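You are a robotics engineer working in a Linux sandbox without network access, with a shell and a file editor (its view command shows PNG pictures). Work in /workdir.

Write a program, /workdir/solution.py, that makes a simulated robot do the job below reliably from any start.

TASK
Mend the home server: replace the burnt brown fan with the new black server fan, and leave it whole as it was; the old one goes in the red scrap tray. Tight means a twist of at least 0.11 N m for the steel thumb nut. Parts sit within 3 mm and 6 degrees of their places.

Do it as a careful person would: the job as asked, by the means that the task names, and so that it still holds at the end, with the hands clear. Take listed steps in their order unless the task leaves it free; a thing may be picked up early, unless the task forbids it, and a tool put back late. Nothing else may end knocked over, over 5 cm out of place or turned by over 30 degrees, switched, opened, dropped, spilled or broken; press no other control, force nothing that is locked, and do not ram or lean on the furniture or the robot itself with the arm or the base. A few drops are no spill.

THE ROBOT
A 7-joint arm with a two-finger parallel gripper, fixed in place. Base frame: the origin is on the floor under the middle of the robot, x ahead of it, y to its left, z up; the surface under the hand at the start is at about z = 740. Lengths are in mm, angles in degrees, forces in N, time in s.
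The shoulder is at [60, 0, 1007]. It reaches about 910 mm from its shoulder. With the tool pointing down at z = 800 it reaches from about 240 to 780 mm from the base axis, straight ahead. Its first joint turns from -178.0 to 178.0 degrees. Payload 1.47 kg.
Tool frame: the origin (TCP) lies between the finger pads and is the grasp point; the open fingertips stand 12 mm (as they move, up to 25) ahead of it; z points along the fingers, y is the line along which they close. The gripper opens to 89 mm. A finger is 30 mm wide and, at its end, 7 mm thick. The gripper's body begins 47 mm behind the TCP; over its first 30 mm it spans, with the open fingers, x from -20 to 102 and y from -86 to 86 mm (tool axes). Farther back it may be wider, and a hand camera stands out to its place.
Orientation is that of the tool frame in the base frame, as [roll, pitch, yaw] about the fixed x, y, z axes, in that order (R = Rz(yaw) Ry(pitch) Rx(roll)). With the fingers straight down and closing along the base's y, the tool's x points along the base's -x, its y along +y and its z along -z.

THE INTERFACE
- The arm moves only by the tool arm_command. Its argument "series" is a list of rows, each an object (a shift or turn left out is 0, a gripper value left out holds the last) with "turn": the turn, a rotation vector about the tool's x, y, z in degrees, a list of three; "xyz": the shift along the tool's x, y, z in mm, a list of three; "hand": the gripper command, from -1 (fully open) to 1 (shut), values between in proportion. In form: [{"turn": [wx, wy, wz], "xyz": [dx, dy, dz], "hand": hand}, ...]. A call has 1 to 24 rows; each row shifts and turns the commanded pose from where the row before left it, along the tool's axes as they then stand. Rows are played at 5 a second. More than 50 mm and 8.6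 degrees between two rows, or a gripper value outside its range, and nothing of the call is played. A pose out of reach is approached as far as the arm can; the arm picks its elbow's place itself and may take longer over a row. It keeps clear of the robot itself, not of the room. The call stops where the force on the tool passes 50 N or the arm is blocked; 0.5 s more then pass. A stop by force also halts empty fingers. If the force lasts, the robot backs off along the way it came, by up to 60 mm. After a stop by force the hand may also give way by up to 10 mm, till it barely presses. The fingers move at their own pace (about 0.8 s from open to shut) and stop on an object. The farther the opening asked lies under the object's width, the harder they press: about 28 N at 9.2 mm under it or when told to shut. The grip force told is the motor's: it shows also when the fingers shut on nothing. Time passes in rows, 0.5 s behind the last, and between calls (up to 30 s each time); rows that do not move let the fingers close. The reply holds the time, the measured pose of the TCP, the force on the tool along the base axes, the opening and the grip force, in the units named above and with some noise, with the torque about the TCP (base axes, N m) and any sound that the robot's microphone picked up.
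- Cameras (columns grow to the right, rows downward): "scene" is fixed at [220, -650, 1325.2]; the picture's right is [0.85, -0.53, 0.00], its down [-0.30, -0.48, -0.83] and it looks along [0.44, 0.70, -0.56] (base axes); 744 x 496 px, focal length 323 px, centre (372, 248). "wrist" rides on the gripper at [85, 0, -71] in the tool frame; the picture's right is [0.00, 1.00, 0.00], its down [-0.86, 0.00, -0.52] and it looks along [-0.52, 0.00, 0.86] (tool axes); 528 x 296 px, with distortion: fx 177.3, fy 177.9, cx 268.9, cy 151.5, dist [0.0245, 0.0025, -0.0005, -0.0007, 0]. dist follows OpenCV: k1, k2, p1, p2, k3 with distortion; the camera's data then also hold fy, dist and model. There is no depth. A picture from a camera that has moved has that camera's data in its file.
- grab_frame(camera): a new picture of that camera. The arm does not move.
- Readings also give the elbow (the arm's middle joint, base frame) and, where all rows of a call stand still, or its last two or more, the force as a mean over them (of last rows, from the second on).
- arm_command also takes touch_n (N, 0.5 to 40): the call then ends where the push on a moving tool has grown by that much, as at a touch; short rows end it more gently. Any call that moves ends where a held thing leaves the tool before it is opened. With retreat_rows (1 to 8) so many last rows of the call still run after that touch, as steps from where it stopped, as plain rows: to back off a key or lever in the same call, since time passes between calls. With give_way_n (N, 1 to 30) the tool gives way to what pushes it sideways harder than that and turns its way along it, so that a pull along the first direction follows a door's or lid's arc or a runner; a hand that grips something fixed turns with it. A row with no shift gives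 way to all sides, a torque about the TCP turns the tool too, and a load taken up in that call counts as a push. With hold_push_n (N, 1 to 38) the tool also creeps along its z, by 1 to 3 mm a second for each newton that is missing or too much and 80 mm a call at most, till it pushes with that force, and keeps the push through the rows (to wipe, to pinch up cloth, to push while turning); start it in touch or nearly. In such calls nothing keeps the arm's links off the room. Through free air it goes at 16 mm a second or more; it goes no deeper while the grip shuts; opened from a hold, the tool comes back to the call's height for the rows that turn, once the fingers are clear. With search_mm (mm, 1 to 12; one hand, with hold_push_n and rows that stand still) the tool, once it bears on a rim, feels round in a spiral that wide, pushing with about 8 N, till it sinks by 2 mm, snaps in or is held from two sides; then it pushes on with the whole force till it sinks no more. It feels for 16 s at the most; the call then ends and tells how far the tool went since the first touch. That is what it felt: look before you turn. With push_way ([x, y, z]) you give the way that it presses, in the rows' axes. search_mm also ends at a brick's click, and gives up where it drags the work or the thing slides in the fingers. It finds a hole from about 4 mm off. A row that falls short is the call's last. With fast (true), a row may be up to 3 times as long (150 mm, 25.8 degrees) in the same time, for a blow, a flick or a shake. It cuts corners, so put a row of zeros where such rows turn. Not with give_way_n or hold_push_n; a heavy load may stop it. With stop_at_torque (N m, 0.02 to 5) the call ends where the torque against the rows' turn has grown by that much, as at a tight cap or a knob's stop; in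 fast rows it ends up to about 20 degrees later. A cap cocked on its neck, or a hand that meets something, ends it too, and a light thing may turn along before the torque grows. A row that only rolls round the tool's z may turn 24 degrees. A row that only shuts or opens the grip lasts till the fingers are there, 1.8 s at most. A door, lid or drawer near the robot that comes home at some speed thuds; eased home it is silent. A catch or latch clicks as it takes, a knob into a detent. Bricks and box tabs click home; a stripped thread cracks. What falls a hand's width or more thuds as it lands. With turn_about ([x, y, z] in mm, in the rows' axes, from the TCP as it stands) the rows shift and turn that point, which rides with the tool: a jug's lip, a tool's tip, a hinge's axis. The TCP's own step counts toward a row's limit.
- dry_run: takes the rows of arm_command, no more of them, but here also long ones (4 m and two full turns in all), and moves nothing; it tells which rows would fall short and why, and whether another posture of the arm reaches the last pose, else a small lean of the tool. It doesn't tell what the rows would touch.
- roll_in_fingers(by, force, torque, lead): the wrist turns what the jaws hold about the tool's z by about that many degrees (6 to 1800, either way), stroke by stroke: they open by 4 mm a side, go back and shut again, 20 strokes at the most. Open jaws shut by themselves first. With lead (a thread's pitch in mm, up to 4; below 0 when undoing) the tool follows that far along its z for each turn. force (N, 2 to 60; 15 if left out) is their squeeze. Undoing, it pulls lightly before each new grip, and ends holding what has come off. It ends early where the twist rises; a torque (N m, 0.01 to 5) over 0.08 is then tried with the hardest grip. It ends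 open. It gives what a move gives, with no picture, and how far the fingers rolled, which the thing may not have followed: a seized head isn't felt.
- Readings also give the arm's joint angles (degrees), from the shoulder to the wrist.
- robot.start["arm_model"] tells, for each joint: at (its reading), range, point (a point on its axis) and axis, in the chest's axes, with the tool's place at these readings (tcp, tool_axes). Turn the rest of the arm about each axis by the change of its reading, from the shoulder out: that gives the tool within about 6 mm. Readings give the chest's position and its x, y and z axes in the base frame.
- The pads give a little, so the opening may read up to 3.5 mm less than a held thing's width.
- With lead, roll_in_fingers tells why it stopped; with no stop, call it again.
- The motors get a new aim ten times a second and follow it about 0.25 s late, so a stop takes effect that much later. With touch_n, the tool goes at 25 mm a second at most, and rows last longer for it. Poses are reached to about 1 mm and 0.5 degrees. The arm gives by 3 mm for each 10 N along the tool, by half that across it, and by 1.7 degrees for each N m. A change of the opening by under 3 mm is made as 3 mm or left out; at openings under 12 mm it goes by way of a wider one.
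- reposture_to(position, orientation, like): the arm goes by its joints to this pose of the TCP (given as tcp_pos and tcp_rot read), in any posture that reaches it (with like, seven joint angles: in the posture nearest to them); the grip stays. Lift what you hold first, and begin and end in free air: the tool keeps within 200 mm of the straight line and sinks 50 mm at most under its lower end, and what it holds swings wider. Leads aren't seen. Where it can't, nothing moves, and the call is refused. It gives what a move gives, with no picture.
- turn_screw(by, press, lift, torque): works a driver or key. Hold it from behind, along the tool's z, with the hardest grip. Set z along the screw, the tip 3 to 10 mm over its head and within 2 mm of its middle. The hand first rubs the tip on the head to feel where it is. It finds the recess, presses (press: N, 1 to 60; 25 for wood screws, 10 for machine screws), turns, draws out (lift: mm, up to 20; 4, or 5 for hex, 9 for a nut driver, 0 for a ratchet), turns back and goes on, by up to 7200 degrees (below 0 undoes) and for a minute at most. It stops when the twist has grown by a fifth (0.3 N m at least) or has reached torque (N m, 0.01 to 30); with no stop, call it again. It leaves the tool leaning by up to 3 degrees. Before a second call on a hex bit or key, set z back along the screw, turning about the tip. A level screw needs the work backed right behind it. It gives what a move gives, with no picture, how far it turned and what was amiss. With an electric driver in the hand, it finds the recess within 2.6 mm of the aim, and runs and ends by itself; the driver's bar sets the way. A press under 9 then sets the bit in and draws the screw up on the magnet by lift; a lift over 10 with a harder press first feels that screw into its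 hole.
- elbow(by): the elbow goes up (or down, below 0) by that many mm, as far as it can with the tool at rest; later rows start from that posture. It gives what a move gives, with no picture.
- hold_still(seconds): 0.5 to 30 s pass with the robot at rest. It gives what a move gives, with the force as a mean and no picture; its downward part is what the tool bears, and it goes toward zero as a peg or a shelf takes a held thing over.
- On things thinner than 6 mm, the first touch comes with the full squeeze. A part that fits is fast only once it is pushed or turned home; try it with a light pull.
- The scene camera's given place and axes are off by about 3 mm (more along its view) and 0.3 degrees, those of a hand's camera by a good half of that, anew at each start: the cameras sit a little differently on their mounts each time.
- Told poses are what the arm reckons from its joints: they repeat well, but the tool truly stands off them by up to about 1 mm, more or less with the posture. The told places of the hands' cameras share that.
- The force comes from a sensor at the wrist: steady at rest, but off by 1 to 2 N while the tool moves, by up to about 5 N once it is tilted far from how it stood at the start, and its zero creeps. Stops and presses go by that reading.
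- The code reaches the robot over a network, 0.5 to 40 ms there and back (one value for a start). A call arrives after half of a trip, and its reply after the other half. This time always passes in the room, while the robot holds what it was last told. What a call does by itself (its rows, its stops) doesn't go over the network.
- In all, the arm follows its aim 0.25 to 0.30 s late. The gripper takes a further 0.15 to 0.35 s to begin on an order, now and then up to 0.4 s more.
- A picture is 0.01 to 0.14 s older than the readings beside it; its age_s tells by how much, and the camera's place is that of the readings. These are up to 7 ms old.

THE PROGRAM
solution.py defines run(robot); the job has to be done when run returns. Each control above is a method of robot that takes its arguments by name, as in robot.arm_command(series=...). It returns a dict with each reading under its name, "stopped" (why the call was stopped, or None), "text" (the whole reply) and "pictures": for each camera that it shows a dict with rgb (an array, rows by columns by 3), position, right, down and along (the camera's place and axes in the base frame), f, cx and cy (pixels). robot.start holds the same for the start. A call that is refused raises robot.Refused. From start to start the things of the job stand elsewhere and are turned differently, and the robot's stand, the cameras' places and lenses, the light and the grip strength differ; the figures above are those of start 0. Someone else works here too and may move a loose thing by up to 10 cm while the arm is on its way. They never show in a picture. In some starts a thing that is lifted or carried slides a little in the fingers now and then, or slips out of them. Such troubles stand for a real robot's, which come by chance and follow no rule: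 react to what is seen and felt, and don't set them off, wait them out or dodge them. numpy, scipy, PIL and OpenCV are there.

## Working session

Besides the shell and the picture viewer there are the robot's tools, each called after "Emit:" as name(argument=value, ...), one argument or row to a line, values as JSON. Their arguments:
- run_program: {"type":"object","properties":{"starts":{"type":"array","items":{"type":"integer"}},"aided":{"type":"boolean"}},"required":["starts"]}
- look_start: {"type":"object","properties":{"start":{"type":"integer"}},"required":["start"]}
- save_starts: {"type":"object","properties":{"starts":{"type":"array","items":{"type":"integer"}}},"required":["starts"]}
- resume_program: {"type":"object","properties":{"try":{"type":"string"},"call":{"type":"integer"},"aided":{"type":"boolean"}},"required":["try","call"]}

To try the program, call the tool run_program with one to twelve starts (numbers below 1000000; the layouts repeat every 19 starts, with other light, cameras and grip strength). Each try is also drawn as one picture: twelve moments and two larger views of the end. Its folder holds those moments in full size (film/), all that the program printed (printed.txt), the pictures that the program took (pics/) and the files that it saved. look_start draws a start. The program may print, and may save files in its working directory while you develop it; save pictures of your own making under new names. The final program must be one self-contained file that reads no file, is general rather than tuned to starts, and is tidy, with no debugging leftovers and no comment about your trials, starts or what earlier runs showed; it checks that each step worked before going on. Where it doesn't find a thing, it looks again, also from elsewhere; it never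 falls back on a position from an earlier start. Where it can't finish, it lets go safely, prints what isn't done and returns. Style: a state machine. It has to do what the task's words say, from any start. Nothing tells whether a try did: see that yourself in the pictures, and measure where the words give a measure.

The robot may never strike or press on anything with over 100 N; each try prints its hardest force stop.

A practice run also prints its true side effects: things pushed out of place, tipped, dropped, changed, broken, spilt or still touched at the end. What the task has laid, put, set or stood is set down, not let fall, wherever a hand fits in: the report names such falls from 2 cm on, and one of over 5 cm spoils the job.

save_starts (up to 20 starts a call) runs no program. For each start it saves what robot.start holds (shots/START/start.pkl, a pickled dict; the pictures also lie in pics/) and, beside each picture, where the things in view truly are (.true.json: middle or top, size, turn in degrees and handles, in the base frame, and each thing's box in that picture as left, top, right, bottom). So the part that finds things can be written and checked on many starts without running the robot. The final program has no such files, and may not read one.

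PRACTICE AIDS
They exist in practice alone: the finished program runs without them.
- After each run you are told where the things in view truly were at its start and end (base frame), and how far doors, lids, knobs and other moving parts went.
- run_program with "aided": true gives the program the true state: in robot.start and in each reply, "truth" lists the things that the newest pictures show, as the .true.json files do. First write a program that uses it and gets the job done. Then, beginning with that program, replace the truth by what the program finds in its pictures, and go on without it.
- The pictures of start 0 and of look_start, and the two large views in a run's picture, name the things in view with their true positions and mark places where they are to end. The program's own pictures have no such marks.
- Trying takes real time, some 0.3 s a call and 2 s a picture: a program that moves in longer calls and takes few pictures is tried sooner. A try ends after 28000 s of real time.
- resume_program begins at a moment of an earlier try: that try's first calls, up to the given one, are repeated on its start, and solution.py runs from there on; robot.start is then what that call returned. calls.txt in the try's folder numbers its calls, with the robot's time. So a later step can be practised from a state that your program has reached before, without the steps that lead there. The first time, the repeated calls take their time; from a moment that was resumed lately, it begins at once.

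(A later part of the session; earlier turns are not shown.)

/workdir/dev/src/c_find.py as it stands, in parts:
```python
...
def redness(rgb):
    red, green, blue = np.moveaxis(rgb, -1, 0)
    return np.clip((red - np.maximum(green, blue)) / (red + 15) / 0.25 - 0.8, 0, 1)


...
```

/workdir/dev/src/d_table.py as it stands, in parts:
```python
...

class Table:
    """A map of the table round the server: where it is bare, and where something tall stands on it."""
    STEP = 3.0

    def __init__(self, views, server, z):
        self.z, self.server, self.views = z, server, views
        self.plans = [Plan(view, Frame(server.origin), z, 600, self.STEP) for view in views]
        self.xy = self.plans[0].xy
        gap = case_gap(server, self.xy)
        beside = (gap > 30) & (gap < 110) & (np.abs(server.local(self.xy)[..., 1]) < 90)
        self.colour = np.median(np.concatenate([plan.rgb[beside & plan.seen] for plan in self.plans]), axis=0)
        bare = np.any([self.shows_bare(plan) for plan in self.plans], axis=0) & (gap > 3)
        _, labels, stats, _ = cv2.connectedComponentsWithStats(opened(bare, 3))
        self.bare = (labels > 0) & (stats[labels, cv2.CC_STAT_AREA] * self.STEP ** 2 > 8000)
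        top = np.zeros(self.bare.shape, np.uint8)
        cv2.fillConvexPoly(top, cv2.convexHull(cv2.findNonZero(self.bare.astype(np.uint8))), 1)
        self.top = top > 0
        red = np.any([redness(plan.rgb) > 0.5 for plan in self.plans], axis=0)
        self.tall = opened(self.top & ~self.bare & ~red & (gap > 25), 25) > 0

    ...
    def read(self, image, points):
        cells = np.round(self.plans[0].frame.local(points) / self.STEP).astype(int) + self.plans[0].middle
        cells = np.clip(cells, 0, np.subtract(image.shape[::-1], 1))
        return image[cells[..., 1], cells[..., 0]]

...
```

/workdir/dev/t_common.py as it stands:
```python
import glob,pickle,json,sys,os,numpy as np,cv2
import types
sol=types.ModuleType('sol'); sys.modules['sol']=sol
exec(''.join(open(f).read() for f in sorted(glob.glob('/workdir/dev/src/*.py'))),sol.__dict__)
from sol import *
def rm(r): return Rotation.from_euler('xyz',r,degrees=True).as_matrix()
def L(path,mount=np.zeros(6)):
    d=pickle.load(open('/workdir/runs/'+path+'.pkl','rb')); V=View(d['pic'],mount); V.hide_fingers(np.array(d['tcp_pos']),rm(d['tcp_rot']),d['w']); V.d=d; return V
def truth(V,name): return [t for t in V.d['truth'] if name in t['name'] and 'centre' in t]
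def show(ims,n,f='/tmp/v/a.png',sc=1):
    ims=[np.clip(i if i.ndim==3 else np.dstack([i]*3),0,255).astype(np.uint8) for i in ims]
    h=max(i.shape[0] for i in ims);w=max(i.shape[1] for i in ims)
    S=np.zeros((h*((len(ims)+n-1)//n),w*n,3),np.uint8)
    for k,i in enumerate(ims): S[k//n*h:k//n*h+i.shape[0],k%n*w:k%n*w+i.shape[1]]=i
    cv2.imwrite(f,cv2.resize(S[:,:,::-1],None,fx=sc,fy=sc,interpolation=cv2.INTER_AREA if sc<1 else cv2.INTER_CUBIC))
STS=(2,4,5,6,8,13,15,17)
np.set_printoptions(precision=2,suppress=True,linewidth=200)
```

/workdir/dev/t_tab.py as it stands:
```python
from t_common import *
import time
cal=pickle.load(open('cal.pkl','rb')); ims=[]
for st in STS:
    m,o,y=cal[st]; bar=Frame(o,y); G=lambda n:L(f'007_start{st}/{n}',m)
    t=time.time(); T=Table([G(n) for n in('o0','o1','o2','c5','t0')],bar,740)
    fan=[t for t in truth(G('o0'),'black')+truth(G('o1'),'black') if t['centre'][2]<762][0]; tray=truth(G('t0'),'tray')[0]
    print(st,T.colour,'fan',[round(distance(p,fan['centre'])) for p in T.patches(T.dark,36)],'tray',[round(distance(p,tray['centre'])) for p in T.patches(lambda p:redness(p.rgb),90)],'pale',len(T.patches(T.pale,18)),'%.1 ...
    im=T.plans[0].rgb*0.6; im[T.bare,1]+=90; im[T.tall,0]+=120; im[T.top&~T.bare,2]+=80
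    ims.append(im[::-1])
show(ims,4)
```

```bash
            except (Dropped, Failed, self.robot.Refused) as trouble:
                key = (state.__name__, self.part)
                setbacks[key] = setbacks.get(key, 0) + 1
                print('%s: %s' % (state.__name__, 'the %s slipped' % self.part.name
                                  if isinstance(trouble, Dropped) else trouble))
                if isinstance(trouble, Dropped):
                    self.part.place, self.part.frame = 'lost', Frame(self.arm.position, self.arm.pose.facing)
                if state == self.give_up:
                    return
                state = self.recover if setbacks[key] < TRIES else self.give_up
            except Hopeless as trouble:
                print(trouble)
                state = self.give_up

    # ------------------------------------------------------------ looking

    def z(self, height):
        return self.table_z + height

    def snap(self):
        view = View(self.robot.grab_frame(camera='wrist')['pictures']['wrist'], self.mount)
        view.hide_fingers(self.arm.position, self.arm.axes, self.arm.opening)
        if self.arm.held_width:
            length = BAR_SIZE[0] / 2 if self.part.kind is BAR else 22
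            corners = [(x, y, z) for x in (-length, length) for y in np.array((-0.5, 0.5)) * (self.arm.opening + 5)
                       for z in (self.part.kind.hold + 5, self.part.kind.hold - self.part.kind.mark - 2)]
            view.hide(self.arm.position + np.array(corners) @ self.arm.axes.T)
        return view

    def look(self, pose, opening=None):
        self.travel(pose, opening)
        return self.snap()

    def travel(self, pose, opening=None):
        """Goes to a pose, over everything that stands on the table."""
        here, safe = self.arm.pose, self.z(TRAVEL)
        way = [pose]
        if distance(here.point, pose.point) > 12 or abs(wrap(here.facing - pose.facing)) > 12:
            if here.z < safe - 1:
                self.arm.move(here.at_height(safe))
            if pose.z < safe - 1:
                way.insert(0, pose.at_height(safe))
        self.arm.move(*way, opening=opening)

    def overview(self, bearing, radius=560.0):
        point = self.arm.shoulder[:2] + min(radius, 620.0) * towards(bearing)
        return Pose(point, self.z(OVERVIEW), bearing, 20)

    def station(self, u, height=TRAVEL, turn=180):
        return Pose(self.server.point(u), self.z(height), self.server.yaw + turn)

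    def high_station(self):
        return self.overview(self.arm.bearing(self.server.origin), self.arm.radius(self.server.origin) - 30)

    def locate(self, u, turn=180):
        """Hovers over a place on the bar's line and finds the server anew; returns the view from there."""
        for _ in range(5):
            view = self.look(self.station(u, turn=turn))
            found = self.stations[round(u), turn].find(view, self.server)
            if found is None:
                found = self.stations['high'].find(self.look(self.high_station()), self.server)
                if found is None:
                    raise Failed('the server is not where it was')
                self.server = found
                continue
            settled = distance(found.point(u), self.server.point(u)) < 2 and abs(found.yaw - self.server.yaw) < 1
            self.server = found
            if settled:
                return view
        raise Failed('the server could not be located')

    def map_table(self):
        middle = self.high_station()
        self.travel(self.arm.pose.at_height(max(self.arm.pose.z, self.z(TRAVEL))), FULL_OPENING if not self.arm.held_width else None)
        swings = (22, 0, -22) if self.arm.bearing(self.arm.position) > middle.facing else (-22, 0, 22)
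        views = [self.look(self.overview(middle.facing + swing, self.arm.radius(middle.point))) for swing in swings]
        self.table = Table(views, self.server, self.table_z)

    def spot(self, part, view, guess, within):
        """The frame of a part that stands on the table near the guess, or None."""
        z = self.z(part.kind.mark)
        if part.kind is FAN:
            frame = find_fan(view, guess, z, within)
        elif part.kind is BAR:
            frame = find_bar(view, guess, z, within)
        else:
            point = find_nut(view, guess.origin, z, within)
            frame = None if point is None else Frame(point)
        if frame is None or case_gap(self.server, frame.origin) < 5:
            return None
        others = [other.frame.origin for other in self.parts
                  if other is not part and other.kind is part.kind and other.place in ('table', 'tray')]
        return None if any(distance(frame.origin, other) < 15 for other in others) else frame

    def lookout(self, point, height):
        """A pose from which the camera sees a place on the table well."""
        bearing = self.arm.bearing(point)
        present = self.arm.twist(self.arm.position, self.arm.pose.facing)
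        choices = [self.arm.leaning(point, [self.z(height), self.z(TRAVEL)], bearing + twist)
                   for twist in sorted((-100, -50, 0, 50, 100), key=lambda twist: abs(twist - present))]
        choices = [pose for pose in choices if pose and self.table.headroom(point, pose.facing) > 0]
        return min(choices, key=lambda pose: abs(pose.lean)) if choices else None

    def seek(self, part):
        """Finds a part on the table: where it was last, then round there, then anywhere."""
        if part.frame is not None:
            pose = self.lookout(part.frame.origin, LOOK)
            if pose:
                view = self.look(pose, FULL_OPENING)
                for within in (20, 120):
                    frame = self.spot(part, view, part.frame, within)
                    if frame:
                        return frame
        self.map_table()
        paint, size = {FAN: (self.table.dark, 36), NUT: (self.table.pale, 18),
                       BAR: (lambda plan: blueness(plan.rgb), 20)}[part.kind]
        within = 110 if part.kind is BAR else 50
        places = self.table.patches(paint, size)[:8]
        for point in places:
            for view in self.table.views:
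                frame = self.spot(part, view, Frame(point), within)
                if frame:
                    return frame
        for point in places:
            pose = self.lookout(point, LOOK)
            frame = pose and self.spot(part, self.look(pose), Frame(point), within)
            if frame:
                return frame
        raise Failed('the %s is not to be seen' % part.name)

    def offset_in_hand(self, part, view):
        """How far the held part seems to sit along the tool's x, or None."""
        view = View(view.picture, self.mount)
        hand = Frame(self.arm.position, self.arm.pose.facing)
        z = self.arm.position[2] - part.kind.hold + part.kind.mark
        if part.kind is NUT:
            point = find_nut(view, hand.origin, z, 10)
        elif part.kind is FAN:
            frame = find_fan(view, hand.moved(0, 0, 180 * part.flipped), z, 14, 0)
            point = frame and frame.origin
        else:
            frame, score = find_shape(view, hand.moved(STUD_SPAN / 2), z, 12, 0, bar_hole_shape, 10, blueness, 0.1, (0.4,))
            point = frame.point(-STUD_SPAN / 2) if score > 0.5 else None
        return None if point is None else float(hand.local(point)[0])

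    # ------------------------------------------------------------ getting to know the scene

    def find_server(self):
        """Finds the blue bar between its nuts, and makes sure of it from a second viewpoint."""
        around, z = self.arm.shoulder[:2], self.z(BAR_SEAT + 8)
        sightings = [entry for picture in self.robot.start['pictures'].values()
                     for entry in find_clamped_bars(View(picture), around, z, 780, 2)]
        sightings = [frame for frame, _ in sorted(sightings, key=lambda entry: -entry[1])]
        first = self.arm.bearing(self.arm.position)
        bearings = [self.arm.bearing(frame.origin) for frame in sightings[:2]]
        bearings += [first + swing for swing in (-35, 0, -70, 35, -105, 70, -140) if abs(first + swing) < 150]
        self.arm.move(self.arm.pose.at_height(max(self.arm.pose.z, self.z(OVERVIEW))), opening=FULL_OPENING)
        for bearing in bearings:
            pose = self.overview(bearing)
            found = find_clamped_bars(self.look(pose), pose.point, z, 350, 1)
            if not found or found[0][1] < 0.7:
                continue
            frame = found[0][0]
            second = self.look(self.overview(self.arm.bearing(frame.origin) + 12))
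            again = find_clamped_bars(second, frame.origin, z, 30, 1)
            if again and again[0][1] > 0.75 and distance(again[0][0].origin, frame.origin) < 15:
                tangent = self.arm.bearing(frame.origin) - 90
                self.server = Frame(again[0][0].origin, tangent + wrap(again[0][0].yaw - tangent, 180))
                return self.calibrate
        raise Hopeless('The server is not to be seen.')

    def calibrate(self):
        """Views both nuts from all round and touches one; that fixes the camera's mount, the studs and the height."""
        left, right = (nut.slot for nut in self.nuts)
        sightings = []

        def sight(pose, within):
            view = self.look(pose)
            points = [find_nut(view, self.server.point(u), self.z(NUT_TOP), within) for u in (left, right)]
            sightings.extend((view.picture, side, view.project(at(point, self.z(NUT_TOP))))
                             for side, point in zip((-1, 1), points) if point is not None)
            return view, points

        _, points = sight(self.station(0, TRAVEL + 40, 90), 22)
        if any(point is None for point in points) or abs(distance(*points) - STUD_SPAN) > 12:
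            raise Failed('the two nuts are not to be seen')
        self.server = Frame(np.mean(points, axis=0), self.server.yaw + wrap(heading(points[1] - points[0]) - self.server.yaw))
        for u in (right, left):
            sight(self.station(u, turn=0), 12)
        views = {(round(u), turn): sight(self.station(u, turn=turn), 12)[0]
                 for u, turn in ((0, 0), (0, 180), (right, 180), (left, 180))}
        if len(sightings) < 8:
            raise Failed('the nuts were seen too seldom')
        self.mount, self.server, _ = calibrate(sightings, self.server, self.z(NUT_TOP))
        self.table_z = self.touch_nut(left) - NUT_TOP
        self.mount, self.server, misfit = calibrate(sightings, self.server, self.z(NUT_TOP))
        if misfit > 0.5:
            raise Failed('the views of the nuts disagree')
        for key, view in views.items():
            view.remount(self.mount)
            self.stations[key] = Likeness(view, self.server, self.z(30))
        self.map_table()
        self.stations['high'] = Likeness(self.table.views[1], self.server, self.z(30))
        return self.choose

    def touch_nut(self, u):
        """The height of a nut's top, felt with the shut fingers."""
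        pose = self.station(u, NUT_TOP + FINGER_TIP + 12)
        self.travel(pose.at_height(self.z(TRAVEL)), 0)
        self.arm.move(pose)
        if not self.arm.feel(pose.z - 22, 3):
            raise Failed('no nut was felt')
        top = self.arm.position[2] - FINGER_TIP + 0.5
        self.arm.move(pose.at_height(self.z(TRAVEL)))
        return top

    # ------------------------------------------------------------ what comes next

    def choose(self):
        if self.part and self.part.place == 'hand':
            return self.use_for(self.part)
        if self.old_fan.place == 'server':
            self.part = next(part for part in (*self.nuts, self.bar, self.old_fan) if part.place == 'server')
            return {NUT: self.undo_nut, BAR: self.lift_bar, FAN: self.pull_fan}[self.part.kind]
        for self.part in (self.old_fan, self.new_fan, self.bar, *self.nuts):
            if self.part.place in ('table', 'lost'):
                return self.fetch
            if not self.part.tight:
                return self.tighten_nut
        return self.inspect

    def use_for(self, part):
        if part is self.old_fan:
            return self.scrap_fan
        if self.old_fan.place == 'server':
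            return self.park
        return {NUT: self.fit_nut, BAR: self.fit_bar, FAN: self.fit_fan}[part.kind]

    def recover(self):
        """Gets the hand clear after a setback."""
        if not self.arm.held_width and self.arm.opening < 40:
            self.arm.set_fingers(self.arm.opening + 14)
        self.arm.move(self.arm.pose.at_height(max(self.arm.pose.z, self.z(TRAVEL))), step=15)
        if self.table is None:
            return self.find_server
        return self.choose

    # ------------------------------------------------------------ taking and leaving parts

    def lower_round(self, pose, kind):
        """Lowers the open fingers round a part, ready to stop at a touch."""
        self.travel(pose.at_height(pose.z + 22), kind.opening)
        if self.arm.feel(pose.z, 6, step=4) and self.arm.position[2] > pose.z + 2.5:
            raise Failed('the fingers met something beside the %s' % self.part.name)

    def take(self, part):
        """Grips the part between the fingers and notes how it sits."""
        if not self.arm.grip(part.kind.width):
            raise Failed('the fingers did not close on the %s' % part.name)
        self.arm.held_width, part.place = part.kind.width, 'hand'
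        part.offset = self.offset_in_hand(part, self.snap()) or 0.0

    def let_go(self, part, place):
        self.arm.set_fingers(part.kind.opening)
        part.place = place
        pose = self.arm.pose
        part.frame = Frame(pose.point, pose.facing).moved(part.offset, 0, 180 * part.flipped)
        self.arm.move(pose.at_height(self.z(TRAVEL)))

    def set_down(self, part, pose):
        """Lowers the held part till it stands, at about the pose's height."""
        self.travel(pose.at_height(pose.z + 14))
        if not self.arm.feel(pose.z - 6, 3, step=2):
            raise Failed('the %s found nothing to stand on' % part.name)

    def parking(self, part):
        """The nearest pose over bare table with room for the held part and the fingers."""
        table, here = self.table, self.arm.pose
        free = table.bare & (case_gap(self.server, table.xy) > 5)
        if self.tray:
            free &= self.tray.gap(table.xy, TRAY_SIZE) > 5
        for other in self.parts:
            if other.place == 'table':
                free &= other.frame.gap(table.xy, BAR_SIZE if other.kind is BAR else (0, 0)) > 25
        room, headroom = table.room(free), table.room(~table.tall)
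        points = table.xy[::3, ::3].reshape(-1, 2)
        radius = np.linalg.norm(points - self.arm.shoulder[:2], axis=1)
        points = points[(radius > 380) & (radius < 680) & (table.read(room, points) > 25)]
        half = BAR_SIZE[0] / 2 if part.kind is BAR else 10
        best = None
        for turn in (0, -15, 15, -30, 30, -45, 45, -60, 60, -75, 75, -90, 90):
            facing = here.facing + turn
            ends = points[:, None] + np.linspace(-half, half, 9)[:, None] * towards(facing)
            clearance = np.minimum(table.read(room, ends).min(axis=1), table.read(room, points) - 10)
            twist = np.abs(wrap(facing - np.degrees(np.arctan2(*(points - self.arm.shoulder[:2]).T[::-1]))))
            cost = (np.linalg.norm(points - here.point, axis=1) + abs(turn) + 12 * np.maximum(42 - clearance, 0)
                    + 8 * np.maximum(twist - 110, 0) + 5 * np.maximum(140 - table.read(headroom, points), 0))
            cost[clearance < 15] = np.inf
            if len(cost) and cost.min() < (best[0] if best else np.inf):
                best = (cost.min(), Pose(points[cost.argmin()], self.z(part.kind.hold), facing, here.lean))
        if best is None:
            raise Hopeless('There is no room on the table for the %s.' % part.name)
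        return best[1]

    def park(self):
        """Stands the held part on the table."""
        part = self.part
        for _ in range(4):
            pose = self.parking(part)
            view = self.look(pose.at_height(self.z(TRAVEL)))
            half = (BAR_SIZE[0] / 2 + 10 if part.kind is BAR else 28, 30)
            plan = Plan(view, Frame(pose.point, pose.facing), self.table_z, half, 2.0)
            taken = opened(plan.seen & ~self.table.shows_bare(plan), 5) > 0
            if not taken.any():
                break
            self.table.bare &= Frame(plan.xy[taken].mean(axis=0)).gap(self.table.xy, (0, 0)) > 45
        self.set_down(part, pose)
        self.let_go(part, 'table')
        return self.choose

    def grasp_for(self, part):
        """The best pose for taking a part from the table, and whether it holds the part ready for fitting."""
        frame, kind = part.frame, part.kind
        bearing = self.arm.bearing(frame.origin)
        if kind is NUT:
            facings = [(bearing + twist, True) for twist in (100, 70, 35, 0, -35, -70, -100)]
        else:
            facings = [(frame.yaw + turn, turn % 180 == 0) for turn in ((0, 180, 90, 270) if kind is FAN else (0, 180))]
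        best = None
        for order, (facing, ready) in enumerate(facings):
            pose = self.arm.leaning(frame.origin, [self.z(kind.hold), self.z(TRAVEL)], facing)
            twist = abs(self.arm.twist(frame.origin, facing))
            if pose is None or twist > 160:
                continue
            spread = kind.opening / 2 + (10 if ready else 16)
            fingers = Frame(frame.origin, facing).point(*np.meshgrid((-16, 0, 16), (-spread, spread)))
            cost = (order + 0.3 * max(twist - 100, 0) + 40 * (not ready or pose.lean != 0) + 2 * abs(pose.lean)
                    + 10 * max(6 - self.crowding(part, fingers), 0) + 5 * max(20 - self.table.headroom(frame.origin, facing), 0))
            if best is None or cost < best[0]:
                best = (cost, pose, ready and pose.lean == 0)
        if best is None:
            raise Hopeless('The %s is out of reach.' % part.name)
        return best[1:]

    def crowding(self, part, points):
        """The least distance from the points to anything but this part."""
        gaps = [case_gap(self.server, points)]
        if self.tray:
            gaps.append(self.tray.gap(points, TRAY_SIZE))
        sizes = {NUT: (NUT_WIDTH, NUT_WIDTH), BAR: BAR_SIZE, FAN: FAN_SIZE}
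        gaps += [other.frame.gap(points, sizes[other.kind]) for other in self.parts
                 if other is not part and other.place == 'table']
        return float(np.min(gaps))

    def fetch(self):
        """Takes a part from the table, looking again till it lies where the hand is."""
        part = self.part
        if part.place == 'lost':
            part.frame, part.place = self.seek(part), 'table'
        for _ in range(6):
            pose, ready = self.grasp_for(part)
            close = distance(self.arm.position, pose.point) < 15
            view = self.look(pose.at_height(pose.z + 45 if close else self.z(TRAVEL)), 60 if part.kind is FAN else 44)
            found = self.spot(part, view, part.frame, 20) or self.spot(part, view, part.frame, 110) or self.seek(part)
            if part.kind is BAR:
                found = Frame(found.origin, part.frame.yaw + wrap(found.yaw - part.frame.yaw, 180))
            steady = distance(found.origin, part.frame.origin) < 3 and abs(wrap(found.yaw - part.frame.yaw)) < 4
            part.frame = found
            if close and (steady or part.kind is NUT and distance(found.origin, pose.point) < 3):
                break
        else:
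            raise Failed('the %s does not hold still' % part.name)
        pose, ready = self.grasp_for(part)
        part.flipped = abs(wrap(pose.facing - part.frame.yaw)) > 135
        if ready:
            self.lower_round(pose, part.kind)
            self.take(part)
            self.arm.move(pose.at_height(self.z(TRAVEL)), step=20)
        else:
            self.bring_nearer(part, pose)
        return self.choose

    def bring_nearer(self, part, pose):
        """Moves a part that cannot be taken upright to where it can."""
        across = part.kind is FAN and abs(wrap(pose.facing - part.frame.yaw, 180)) > 45
        width = FAN_SIZE[0] if across else part.kind.width
        grasp = Kind(width, width + 16, part.kind.hold, part.kind.mark, 0)
        ahead = FINGER_TIP - 6
        drop = max(part.kind.hold - ahead, 16 * abs(np.sin(np.radians(pose.lean))) + 8)
        pads = at(pose.point, self.z(drop))
        tcp = pads - ahead * pose.axes[:, 2]
        self.lower_round(Pose(tcp[:2], tcp[2], pose.facing, pose.lean), grasp)
        if not self.arm.grip(width):
            raise Failed('the fingers did not close on the %s' % part.name)
        self.arm.held_width, part.place, part.offset = width, 'hand', float(ahead * np.sin(np.radians(pose.lean)))
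        turn = part.frame.yaw - pose.facing
        goal = self.parking(part)
        self.set_down(part, goal.at_height(tcp[2]))
        self.arm.set_fingers(grasp.opening)
        part.place, part.frame = 'table', Frame(goal.point, goal.facing).moved(part.offset, 0, turn)
        self.arm.move(goal.at_height(self.z(TRAVEL)))

    # ------------------------------------------------------------ taking the server apart

    def at_stroke_start(self, nut, rise, way):
        """Puts the open fingers round a nut on its stud, turned for a stroke (`way` 1 tightens, -1 undoes)."""
        self.travel(self.station(nut.slot), 60)
        view = self.locate(nut.slot)
        point = self.server.point(nut.slot)
        if find_nut(view, point, self.z(NUT_TOP + rise), 7) is None:
            raise Failed('the %s is not on its stud' % nut.name)
        self.lower_round(Pose(point, self.z(NUT.seat + NUT.hold + rise), self.arm.bearing(point) + way * STROKE / 2), NUT)

    def wind_back(self, way):
        self.arm.set_fingers(30)
        pose = self.arm.pose
        self.arm.roll(self.arm.twist(pose.point, pose.facing) - way * STROKE / 2)

    def undo_nut(self):
        """Turns a nut off, stroke by stroke, till a light pull shows that it is free."""
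        nut = self.part
        self.at_stroke_start(nut, 0, -1)
        for stroke in range(20):
            if not self.arm.grip(NUT_WIDTH):
                raise Failed('the fingers did not close on the %s' % nut.name)
            nut.tight = False
            self.arm.roll(-STROKE, -STROKE_LEAD * (stroke * STROKE_LEAD < LOOSE_NUT_RISE))
            if stroke >= 9 and self.comes_free():
                self.arm.held_width, nut.place, nut.flipped = NUT_WIDTH, 'hand', False
                self.arm.move(self.arm.pose.at_height(self.z(TRAVEL)), step=15)
                return self.park
            self.wind_back(-1)
        raise Failed('the %s does not come off' % nut.name)

    def comes_free(self):
        pose, rest = self.arm.pose, self.arm.weight()
        self.arm.move(pose.at_height(pose.z + 1.5))
        if self.arm.weight() - rest < 1.5 and not self.arm.feel(pose.z + 14, 4):
            return True
        self.arm.move(pose)
        return False

    def lift_bar(self):
        self.travel(self.station(0), 60)
        self.locate(0)
        pose = self.station(0, BAR.seat + BAR.hold)
        self.lower_round(pose, BAR)
        self.take(self.bar)
        self.pull_out(pose.z + 20)
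        return self.park

    def pull_out(self, z):
        if self.arm.feel(z, 10, step=3):
            self.arm.set_fingers(self.part.kind.opening)
            self.part.place = 'server'
            raise Failed('the %s sticks' % self.part.name)
        self.arm.move(self.arm.pose.at_height(self.z(TRAVEL)), step=15)

    def pull_fan(self):
        """Tells the burnt fan by its colour and the airflow by the other fans' arrows, then pulls the fan."""
        fan, top = self.old_fan, self.z(FAN_SEAT + FAN_HEIGHT)
        self.travel(self.station(0), 60)
        view = self.locate(0)
        tops = [Plan(view, self.server.moved(u), top, (16, 11), 1.0).rgb for u in FAN_SLOTS]
        warmth = [float(np.mean(rgb[..., 0] - rgb[..., 2])) for rgb in tops]
        if max(warmth) - np.median(warmth) < 8:
            raise Failed('no fan looks burnt')
        fan.slot = self.new_fan.slot = FAN_SLOTS[int(np.argmax(warmth))]
        arrows = [find_fan(view, self.server.moved(u), top, 6) for u in FAN_SLOTS if u != fan.slot]
        arrows = [frame for frame in arrows if frame]
        if not arrows:
            raise Failed('the arrows on the sound fans are not to be seen')
        self.air = 180.0 * (abs(wrap(arrows[0].yaw - self.server.yaw)) > 90)
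        pose = self.station(fan.slot, FAN.seat + FAN.hold)
        fan.flipped = self.air == 0
        self.lower_round(pose, FAN)
        self.take(fan)
        self.pull_out(pose.z + 20)
        return self.scrap_fan

    def seek_tray(self):
        for _ in range(2):
            for point in self.table.patches(lambda plan: redness(plan.rgb), 90):
                for view in self.table.views:
                    tray = find_tray(view, Frame(point), self.z(TRAY_RIM - 8), 60)
                    if tray:
                        return tray
            self.map_table()
        raise Failed('the tray is not to be seen')

    def tray_pose(self):
        """The most upright pose that stands the held fan well inside the tray."""
        heights = [self.z(TRAY_FLOOR + FAN.hold), self.z(TRAVEL)]
        here, best = self.arm.pose, None
        for inward in (0, 14):
            point = self.tray.origin - inward * towards(self.arm.bearing(self.tray.origin))
            for turn in (0, 90, 180, 270):
                pose = self.arm.leaning(point, heights, self.tray.yaw + turn)
                twist = self.arm.twist(point, self.tray.yaw + turn)
                if pose and abs(twist) < 140:
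                    cost = (10 * abs(pose.lean) + inward + 0.1 * abs(twist - self.arm.twist(here.point, here.facing))
                            + 5 * max(20 - self.table.headroom(point, pose.facing), 0))
                    if best is None or cost < best[0]:
                        best = (cost, pose)
        if best is None:
            raise Hopeless('The tray is out of reach.')
        return best[1]

    def scrap_fan(self):
        """Stands the burnt fan in the tray."""
        self.tray = self.tray or self.seek_tray()
        for _ in range(5):
            view = self.look(self.tray_pose().at_height(self.z(TRAVEL)))
            found = find_tray(view, self.tray, self.z(TRAY_RIM - 4), 120)
            if found is None:
                self.map_table()
                self.tray = self.seek_tray()
                continue
            steady = distance(found.origin, self.tray.origin) < 12 and abs(wrap(found.yaw - self.tray.yaw, 180)) < 10
            self.tray = found
            if steady:
                break
        else:
            raise Failed('the tray does not hold still')
        pose = self.tray_pose()
        self.set_down(self.old_fan, pose)
        if self.arm.position[2] > pose.z + 13:
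            raise Failed('the burnt fan met the rim of the tray')
        self.let_go(self.old_fan, 'tray')
        return self.choose

    # ------------------------------------------------------------ putting it together

    def insert(self, part, turn, rim, rest, force):
        """Lowers the held part into its place; `rim` and `rest` are its underside's heights at first contact and home."""
        view = self.locate(0 if part.kind is FAN else part.slot, turn)
        offset = self.offset_in_hand(part, view)
        if offset is not None and (part.kind is BAR or offset < part.offset):
            part.offset = offset
        facing = self.server.yaw + turn
        pose = Pose(self.server.point(part.slot) - part.offset * towards(facing), self.z(rim + part.kind.hold + 10), facing)
        halfway = self.z((rim + rest) / 2 + part.kind.hold)
        self.travel(pose.at_height(self.z(TRAVEL)))
        self.arm.move(pose, step=15)
        touched = self.arm.feel(self.z(rest + part.kind.hold - 4), force)
        if touched and self.arm.position[2] > halfway:
            self.arm.feel_in(8)
        if not touched or self.arm.position[2] > halfway:
            raise Failed('the %s did not go in' % part.name)

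    def fit_fan(self):
        fan = self.new_fan
        turn = round(self.air + 180 * fan.flipped) % 360
        self.insert(fan, turn, FAN.seat + 14, FAN.seat, 5)
        self.arm.feel(self.arm.aim[2] - 6, 12)
        self.let_go(fan, 'server')
        view = self.locate(0, turn)
        seen = find_fan(view, self.server.moved(fan.slot, 0, self.air), self.z(FAN.seat + FAN.mark), 8, 10)
        if seen is None or distance(seen.origin, self.server.point(fan.slot)) > 2.5:
            raise Hopeless('The new fan does not sit in its socket.')
        return self.choose

    def fit_bar(self):
        self.insert(self.bar, 180, NUT_TOP, BAR.seat, 5)
        self.let_go(self.bar, 'server')
        seen = find_bar(self.locate(0), self.server, self.z(BAR.seat + BAR.mark), 10, 4)
        if seen is None or distance(seen.origin, self.server.origin) > 3:
            raise Hopeless('The bar does not sit on its studs.')
        return self.choose

    def fit_nut(self):
        self.insert(self.part, 180, NUT_TOP, NUT.seat + LOOSE_NUT_RISE, 4)
        self.let_go(self.part, 'server')
        return self.tighten_nut

    def tighten_nut(self):
        """Runs a nut down with a light grip, tightens it with a hard one, and feels that it is home."""
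        nut = self.part
        self.at_stroke_start(nut, LOOSE_NUT_RISE, 1)
        for stroke in range(20):
            if not self.arm.grip(NUT_WIDTH, squeeze=6):
                raise Failed('the fingers did not close on the %s' % nut.name)
            if self.arm.roll(STROKE, STROKE_LEAD * (stroke * STROKE_LEAD < LOOSE_NUT_RISE), stop_at_torque=SEATED_TORQUE):
                break
            self.wind_back(1)
        else:
            raise Failed('the %s does not take its thread' % nut.name)
        self.wind_back(0)
        self.arm.grip(NUT_WIDTH)
        tight = self.arm.roll(45, per_row=2, stop_at_torque=TIGHT_TORQUE) and 'torque' in self.arm.reading['stopped']
        self.arm.set_fingers(NUT.opening)
        if not tight or abs(self.touch_nut(nut.slot) - self.z(NUT_TOP)) > 1.5:
            raise Failed('the %s is not home yet' % nut.name)
        nut.tight = True
        return self.choose

    # ------------------------------------------------------------ the end

    def inspect(self):
        self.travel(self.station(0), FULL_OPENING)
        view = self.locate(0)
        self.travel(self.high_station())
        print('Done: the new fan is in, the bar is clamped, and the burnt fan is in the tray.')

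    def give_up(self):
        """Stands down whatever is held, takes the hand clear and tells what is left."""
        wanted = {part: 'tray' if part is self.old_fan else 'server' for part in self.parts}
        print('Not done: ' + '; '.join('the %s is not in the %s' % (part.name, place) if part.place != place
                                       else 'the %s is not tight' % part.name
                                       for part, place in wanted.items() if part.place != place or not part.tight))
        try:
            if self.arm.held_width:
                self.park()
        except Hopeless:
            pass
        self.arm.move(self.arm.pose.at_height(max(self.arm.pose.z, self.z(LOOK))))


def run(robot):
    Job(robot).run()
E
python - <<'E'
s=open('src/b_view.py').read()
old=s[s.index("        told = np.array([picture['right']"):s.index("        self.focal")]
s=s.replace(old,"")
s=s.replace("""        self.clear = np.ones(self.rgb.shape[:2], np.uint8)
""","""        self.clear = np.ones(self.rgb.shape[:2], np.uint8)
        self.remount(mount)

    def remount(self, mount):
        told = np.array([self.picture['right'], self.picture['down'], self.picture['along']], float)
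        self.axes = Rotation.from_rotvec(mount[:3], degrees=True).as_matrix() @ told
        self.position = np.asarray(self.picture['position'], float) + mount[3:] @ told
""")
open('src/b_view.py','w').write(s)
E
cat > shim.py <<'E'


# ======== development logging (not part of the final program) ========
import pickle as _pk, traceback as _tb, time as _time
_SKIP = ('time_s', 'tcp_pos', 'tcp_rot', 'force', 'wrist_torque', 'grip_width', 'finger_force', 'joint angles', 'elbow',
         'chest position', 'chest axes', 'mean force', 'truth', "joints allow a turn about the tool's z of")
class _Log:
    def __init__(s, r):
        s._r = r; s.start = r.start; s.Refused = r.Refused; s.n = 0; s.f = open('log.txt', 'w'); s.truth = {}; s.t = 0
    def w(s, *a):
        print(*a, file=s.f, flush=True)
    def __getattr__(s, name):
        def call(**kw):
            s.n += 1
            l = getattr(s._r, name)(**kw)
            if name == 'grab_frame':
                out = []
                for t in l.get('truth') or []:
                    if 'centre' in t and 'leaf' not in t['name']:
                        v = (tuple(t['centre']), t['yaw'], t['tilt'])
                        if v not in s.truth.setdefault(t['name'], [])[-(3 if 'black' in t['name'] else 2 if 'nut' in t['name'] else 1):]:
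                            s.truth[t['name']].append(v); out.append('%s %s y%s t%s' % (t['name'], [int(x) for x in v[0]], v[1], v[2]))
                s.w(s.n, 'PIC', ' ; '.join(out))
            else:
                s.t = l['time_s']
                extra = [x for x in l['text'].split('\n') if x.split(':')[0] not in _SKIP]
                s.w(s.n, name[:4], len(kw.get('series', ())), {k: v for k, v in kw.items() if k not in ('series', 'position', 'like', 'orientation')} or '',
                    't', l['time_s'], l['tcp_pos'], l['tcp_rot'], 'F', l['force'], 'T', l['wrist_torque'][2], 'w', l['grip_width'], l['finger_force'],
                    'J', l['joint angles'][2::4], 'e', (np.array(l['tcp_pos']) - s.job.arm.aim).round(1).tolist(), ' / '.join(extra)[:260])
            return l
        return call
def _fmt(x):
    if isinstance(x, Frame): return 'F(%.1f,%.1f,%.2f)' % (*x.origin, x.yaw)
    if isinstance(x, Pose): return 'P(%.1f,%.1f,%.1f,f%.1f,l%.0f)' % (*x.point, x.z, x.facing, x.lean)
    if isinstance(x, np.ndarray): return str(x.round(2).tolist())
    if isinstance(x, (tuple, list)): return '(' + ','.join(map(_fmt, x)) + ')'
    if isinstance(x, float): return '%.2f' % x
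    if isinstance(x, Part): return x.name
    return getattr(x, '__name__', None) or (str(x) if isinstance(x, (int, str, bool, type(None))) else type(x).__name__)
def run(robot):
    r = _Log(robot); g = globals()
    def traced(f, name):
        def t(*a, **k):
            try:
                v = f(*a, **k)
            except Exception as e:
                r.w('  !', name, type(e).__name__, e); raise
            r.w('  >', name, '=', _fmt(v)); return v
        t.__name__ = name
        return t
    def state(f, name):
        def t(self):
            r.w('== %s %s call %d t %s' % (name, self.part and self.part.name, r.n, r.t))
            if name not in ('choose',):
                d = {k: v for k, v in self.__dict__.items() if k in ('mount', 'table_z', 'server', 'tray', 'air')}
                r.w('   ', {k: _fmt(v) for k, v in d.items() if k != 'mount' or name == 'undo_nut'})
            return f(self)
        t.__name__ = name
        return t
    for n in ('find_nut', 'find_fan', 'find_bar', 'find_tray', 'find_clamped_bars', 'calibrate'): g[n] = traced(g[n], n)
    Likeness.best = traced(Likeness.best, 'like')
    for n in ('offset_in_hand', 'parking', 'grasp_for', 'tray_pose', 'touch_nut', 'comes_free', 'seek'):
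        if hasattr(Job, n): setattr(Job, n, traced(getattr(Job, n), n))
    for n in ('find_server', 'calibrate', 'recover', 'park', 'fetch', 'undo_nut', 'lift_bar', 'pull_fan', 'scrap_fan', 'fit_fan', 'fit_bar', 'fit_nut', 'tighten_nut', 'inspect', 'give_up'):
        setattr(Job, n, state(getattr(Job, n), n))
    _print = print
    def p(*a, **k):
        if 'file' in k: return _print(*a, **k)
        _print('[%d]' % r.n, *a); r.w('PRINT', *a)
    g['print'] = p
    r.job = Job(r)
    try:
        r.job.run()
    except Exception:
        _print(_tb.format_exc()[-900:]); r.w(_tb.format_exc())
    _print('calls', r.n, 't', r.t)
E
cat > build.sh <<'E'
#!/bin/sh
cd /workdir/dev
if [ "$1" = final ]; then cat src/*.py > ../solution.py; else cat src/*.py shim.py > ../solution.py; fi
python -m py_compile ../solution.py && wc -l ../solution.py
E
chmod +x build.sh && ./build.sh && python t_tab.py && python -m pyflakes ../solution.py 2>&1 | head
```

```text
1408 ../solution.py
2 [118. 156. 120.] fan [492, 3, 481, 639, 607, 56, 561] tray [6, 106, 57] pale 15 0.7
4 [ 92. 134. 117.] fan [5, 538, 416, 434, 502, 54] tray [17, 50] pale 13 0.7
5 [101. 145. 128.] fan [19, 565, 574, 638, 691, 332] tray [13, 98, 113] pale 13 0.7Traceback (most recent call last):
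  File "/workdir/dev/t_tab.py", line 6, in <module>
    t=time.time(); T=Table([G(n) for n in('o0','o1','o2','c5','t0')],bar,740)
                     ~~~~~^^^^^^^^^^^^^^^^^^^^^^^^^^^^^^^^^^^^^^^^^^^^^^^^^^^
  File "<string>", line 385, in __init__
cv2.error: OpenCV(4.12.0) /io/opencv/modules/imgproc/src/convhull.cpp:143: error: (-215:Assertion failed) total >= 0 && (depth == CV_32F || depth == CV_32S) in function 'convexHull'
```

```bash
cd /workdir/dev && python - <<'E'
s=open('src/d_table.py').read()
s=s.replace("""        self.colour = np.median(np.concatenate([plan.rgb[beside & plan.seen] for plan in self.plans]), axis=0)
""","""        self.colour = commonest(np.concatenate([plan.rgb[beside & plan.seen & (redness(plan.rgb) < 0.2)]
                                                for plan in self.plans]))
""")
s=s.replace("""class Table:""","""def commonest(colours):
    \"\"\"The colour that most of the samples share, whatever their shade.\"\"\"
    colours = colours[::len(colours) // 1000 + 1] + 1
    hues = colours / colours.sum(axis=1, keepdims=True)
    alike = np.linalg.norm(hues[:, None] - hues, axis=2) < 0.02
    return np.median(colours[alike[alike.sum(axis=1).argmax()]], axis=0)


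class Table:""")
open('src/d_table.py','w').write(s)
E
./build.sh; python t_tab.py
```

```text
1417 ../solution.py
2 [120. 158. 122.] fan [492, 3, 482, 639, 606, 56, 560] tray [6, 106, 57] pale 16 0.7
4 [ 93. 136. 119.] fan [4, 538, 416, 434, 502, 54, 341] tray [17, 50] pale 13 0.7
5 [102. 150. 133.] fan [19, 565, 574, 638, 691, 334, 219] tray [13, 98, 113] pale 13 0.7
6 [102. 143. 121.] fan [10, 525, 526, 387, 470, 394, 122] tray [19, 131] pale 11 0.7
8 [ 92. 130. 107.] fan [38, 492, 496, 561, 618, 612, 20] tray [7, 104] pale 13 0.7
13 [ 94. 136. 117.] fan [7, 461, 614, 449, 545, 629, 543, 288] tray [34, 15] pale 14 0.7
15 [109. 141. 114.] fan [13, 429, 447, 578, 525, 575] tray [1, 111] pale 13 0.7
17 [ 99. 148. 127.] fan [12, 425, 559, 437, 542, 498, 326] tray [4, 116, 74] pale 12 0.6
```

Emit:
run_program(
  starts=[1,3,5,6,8,12],
  aided=true,
)

```text
start 1: the program ran to its end; ended at 653 s after 403 calls; force stops 0; side effects: none; picture: runs/008_start1/film.png
truly, at the start (base frame, mm): open home server middle [479.0, 385.0, 770.0], turned -48.0 degrees; black server fan middle [429.0, 410.0, 765.0], turned -48.0 degrees; black server fan middle [654.0, 124.0, 760.0], turned 28.0 degrees; black server fan middle [498.0, 333.0, 765.0], turned -48.0 degrees; blue fan bar middle [463.0, 371.0, 793.0], turned -48.0 degrees; steel thumb nut middle [403.0, 438.0, 794.0], turned -48.0 degrees; steel thumb nut middle [524.0, 304.0, 794.0], turned -48.0 degrees; burnt brown fan middle [463.0, 371.0, 765.0], turned -48.0 degrees; red scrap tray top [334.0, 572.0, 744.0], turned -54.0 degrees; red scrap tray middle [334.0, 572.0, 754.0], turned -54.0 degrees
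truly, at the end (base frame, mm): open home server middle [478.0, 385.0, 770.0], turned -48.0 degrees; black server fan middle [428.0, 409.0, 765.0], turned -48.0 degrees; black server fan middle [463.0, 371.0, 765.0], turned -48.0 degrees; black server fan middle [498.0, 332.0, 765.0], turned -48.0 degrees; blue fan bar middle [463.0, 371.0, 793.0], turned 132.0 degrees; steel thumb nut middle [402.0, 438.0, 794.0], turned -105.0 degrees; steel thumb nut middle [524.0, 304.0, 794.0], turned 165.0 degrees; burnt brown fan middle [334.0, 572.0, 764.0], turned -55.0 degrees; red scrap tray top [334.0, 572.0, 744.0], turned -54.0 degrees; server leaflet middle [715.0, 439.0, 883.0], turned -54.0 degrees; red scrap tray middle [334.0, 572.0, 754.0], turned -54.0 degrees
[403] Done: the new fan is in, the bar is clamped, and the burnt fan is in the tray.
calls 403 t 653.1

start 3: the program ran to its end; ended at 702 s after 414 calls; force stops 0; side effects: none; picture: runs/008_start3/film.png
truly, at the start (base frame, mm): open home server middle [416.0, 437.0, 770.0], turned -10.0 degrees; black server fan middle [361.0, 427.0, 765.0], turned -10.0 degrees; black server fan middle [576.0, 253.0, 760.0], turned 168.0 degrees; black server fan middle [463.0, 408.0, 765.0], turned -10.0 degrees; blue fan bar middle [412.0, 417.0, 793.0], turned -10.0 degrees; steel thumb nut middle [323.0, 433.0, 794.0], turned -10.0 degrees; steel thumb nut middle [501.0, 401.0, 794.0], turned -10.0 degrees; burnt brown fan middle [412.0, 417.0, 765.0], turned -10.0 degrees; red scrap tray top [201.0, 574.0, 744.0], turned -31.0 degrees; red scrap tray middle [201.0, 574.0, 754.0], turned -31.0 degrees
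truly, at the end (base frame, mm): open home server middle [415.0, 437.0, 770.0], turned -10.0 degrees; black server fan middle [360.0, 426.0, 765.0], turned -10.0 degrees; black server fan middle [411.0, 417.0, 765.0], turned -10.0 degrees; black server fan middle [463.0, 407.0, 765.0], turned -10.0 degrees; blue fan bar middle [411.0, 417.0, 793.0], turned -11.0 degrees; steel thumb nut middle [323.0, 433.0, 794.0], turned 174.0 degrees; steel thumb nut middle [500.0, 401.0, 794.0], turned 13.0 degrees; burnt brown fan middle [201.0, 576.0, 764.0], turned -31.0 degrees; red scrap tray top [201.0, 574.0, 744.0], turned -31.0 degrees; server leaflet middle [567.0, 623.0, 883.0], turned -31.0 degrees; red scrap tray middle [201.0, 574.0, 754.0], turned -31.0 degrees
[391] tighten_nut: the right nut is not home yet
[414] Done: the new fan is in, the bar is clamped, and the burnt fan is in the tray.
calls 414 t 702.3

start 5: the program ran to its end; ended at 681 s after 402 calls; force stops 0; side effects: none; picture: runs/008_start5/film.png
truly, at the start (base frame, mm): open home server middle [371.0, 491.0, 770.0], turned -56.0 degrees; black server fan middle [325.0, 523.0, 765.0], turned -56.0 degrees; black server fan middle [692.0, 397.0, 760.0], turned 25.0 degrees; black server fan middle [383.0, 437.0, 765.0], turned -56.0 degrees; blue fan bar middle [354.0, 480.0, 793.0], turned -56.0 degrees; steel thumb nut middle [304.0, 555.0, 794.0], turned -56.0 degrees; steel thumb nut middle [404.0, 405.0, 794.0], turned -56.0 degrees; burnt brown fan middle [354.0, 480.0, 765.0], turned -56.0 degrees; red scrap tray top [145.0, 670.0, 744.0], turned -36.0 degrees; red scrap tray middle [145.0, 670.0, 754.0], turned -36.0 degrees
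truly, at the end (base frame, mm): open home server middle [370.0, 491.0, 770.0], turned -56.0 degrees; black server fan middle [324.0, 522.0, 765.0], turned -56.0 degrees; black server fan middle [354.0, 479.0, 765.0], turned -56.0 degrees; black server fan middle [382.0, 436.0, 765.0], turned -56.0 degrees; blue fan bar middle [353.0, 479.0, 793.0], turned -57.0 degrees; steel thumb nut middle [303.0, 554.0, 794.0], turned -134.0 degrees; steel thumb nut middle [403.0, 404.0, 794.0], turned -57.0 degrees; burnt brown fan middle [145.0, 671.0, 764.0], turned -36.0 degrees; red scrap tray top [145.0, 670.0, 744.0], turned -36.0 degrees; server leaflet middle [520.0, 690.0, 883.0], turned -37.0 degrees; red scrap tray middle [145.0, 670.0, 754.0], turned -36.0 degrees
[402] Done: the new fan is in, the bar is clamped, and the burnt fan is in the tray.
calls 402 t 681.2

start 6: the program ran to its end; ended at 668 s after 401 calls; force stops 0; side effects: none; picture: runs/008_start6/film.png
truly, at the start (base frame, mm): open home server middle [378.0, 603.0, 770.0], turned -44.0 degrees; black server fan middle [326.0, 624.0, 765.0], turned -44.0 degrees; black server fan middle [544.0, 491.0, 760.0], turned 13.0 degrees; black server fan middle [401.0, 552.0, 765.0], turned -44.0 degrees; blue fan bar middle [363.0, 588.0, 793.0], turned -44.0 degrees; steel thumb nut middle [299.0, 651.0, 794.0], turned -44.0 degrees; steel thumb nut middle [428.0, 525.0, 794.0], turned -44.0 degrees; burnt brown fan middle [363.0, 588.0, 765.0], turned -44.0 degrees; red scrap tray top [192.0, 744.0, 744.0], turned -35.0 degrees
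truly, at the end (base frame, mm): open home server middle [377.0, 602.0, 770.0], turned -44.0 degrees; black server fan middle [325.0, 623.0, 765.0], turned -44.0 degrees; black server fan middle [363.0, 587.0, 765.0], turned -44.0 degrees; black server fan middle [400.0, 551.0, 765.0], turned -44.0 degrees; blue fan bar middle [362.0, 588.0, 793.0], turned -45.0 degrees; steel thumb nut middle [298.0, 650.0, 794.0], turned 79.0 degrees; steel thumb nut middle [427.0, 525.0, 794.0], turned 153.0 degrees; burnt brown fan middle [190.0, 734.0, 764.0], turned -124.0 degrees; red scrap tray top [192.0, 744.0, 744.0], turned -35.0 degrees; server leaflet middle [526.0, 776.0, 883.0], turned -33.0 degrees; red scrap tray middle [192.0, 744.0, 754.0], turned -35.0 degrees
[401] Done: the new fan is in, the bar is clamped, and the burnt fan is in the tray.
calls 401 t 667.9

start 8: the program ran to its end; ended at 705 s after 429 calls; force stops 0; side effects: none; picture: runs/008_start8/film.png
truly, at the start (base frame, mm): open home server middle [587.0, 266.0, 770.0], turned -54.0 degrees; black server fan middle [539.0, 296.0, 765.0], turned -54.0 degrees; black server fan middle [821.0, 119.0, 760.0], turned -96.0 degrees; black server fan middle [601.0, 212.0, 765.0], turned -54.0 degrees; blue fan bar middle [570.0, 254.0, 793.0], turned -54.0 degrees; steel thumb nut middle [517.0, 327.0, 794.0], turned -54.0 degrees; steel thumb nut middle [623.0, 182.0, 794.0], turned -54.0 degrees; burnt brown fan middle [570.0, 254.0, 765.0], turned -54.0 degrees; red scrap tray top [436.0, 493.0, 744.0], turned -52.0 degrees
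truly, at the end (base frame, mm): open home server middle [586.0, 266.0, 770.0], turned -54.0 degrees; black server fan middle [538.0, 296.0, 765.0], turned -54.0 degrees; black server fan middle [570.0, 254.0, 765.0], turned -54.0 degrees; black server fan middle [600.0, 212.0, 765.0], turned -54.0 degrees; blue fan bar middle [569.0, 254.0, 793.0], turned -54.0 degrees; steel thumb nut middle [516.0, 326.0, 794.0], turned 77.0 degrees; steel thumb nut middle [623.0, 182.0, 794.0], turned -34.0 degrees; burnt brown fan middle [435.0, 493.0, 764.0], turned -51.0 degrees; red scrap tray top [436.0, 493.0, 744.0], turned -52.0 degrees; server leaflet middle [745.0, 428.0, 883.0], turned -51.0 degrees; red scrap tray middle [436.0, 493.0, 754.0], turned -52.0 degrees
[406] tighten_nut: the right nut is not home yet
[429] Done: the new fan is in, the bar is clamped, and the burnt fan is in the tray.
calls 429 t 704.8

start 12: the program ran to its end; ended at 710 s after 409 calls; force stops 0; side effects: none; picture: runs/008_start12/film.png
truly, at the start (base frame, mm): open home server middle [431.0, 410.0, 770.0], turned -23.0 degrees; black server fan middle [375.0, 411.0, 765.0], turned -23.0 degrees; black server fan middle [652.0, 356.0, 760.0], turned -36.0 degrees; black server fan middle [472.0, 371.0, 765.0], turned -23.0 degrees; blue fan bar middle [423.0, 391.0, 793.0], turned -23.0 degrees; steel thumb nut middle [340.0, 426.0, 794.0], turned -23.0 degrees; steel thumb nut middle [507.0, 357.0, 794.0], turned -23.0 degrees; burnt brown fan middle [423.0, 391.0, 765.0], turned -23.0 degrees; red scrap tray top [264.0, 584.0, 744.0], turned -38.0 degrees
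truly, at the end (base frame, mm): open home server middle [431.0, 410.0, 770.0], turned -23.0 degrees; black server fan middle [375.0, 410.0, 765.0], turned -23.0 degrees; black server fan middle [423.0, 391.0, 765.0], turned -23.0 degrees; black server fan middle [471.0, 371.0, 765.0], turned -22.0 degrees; blue fan bar middle [423.0, 391.0, 793.0], turned 157.0 degrees; steel thumb nut middle [340.0, 425.0, 794.0], turned 154.0 degrees; steel thumb nut middle [506.0, 356.0, 794.0], turned 8.0 degrees; burnt brown fan middle [263.0, 584.0, 764.0], turned -39.0 degrees; red scrap tray top [264.0, 584.0, 744.0], turned -38.0 degrees; server leaflet middle [635.0, 572.0, 883.0], turned -39.0 degrees; red scrap tray middle [264.0, 584.0, 754.0], turned -38.0 degrees
[386] tighten_nut: the right nut is not home yet
[409] Done: the new fan is in, the bar is clamped, and the burnt fan is in the tray.
calls 409 t 709.9
```

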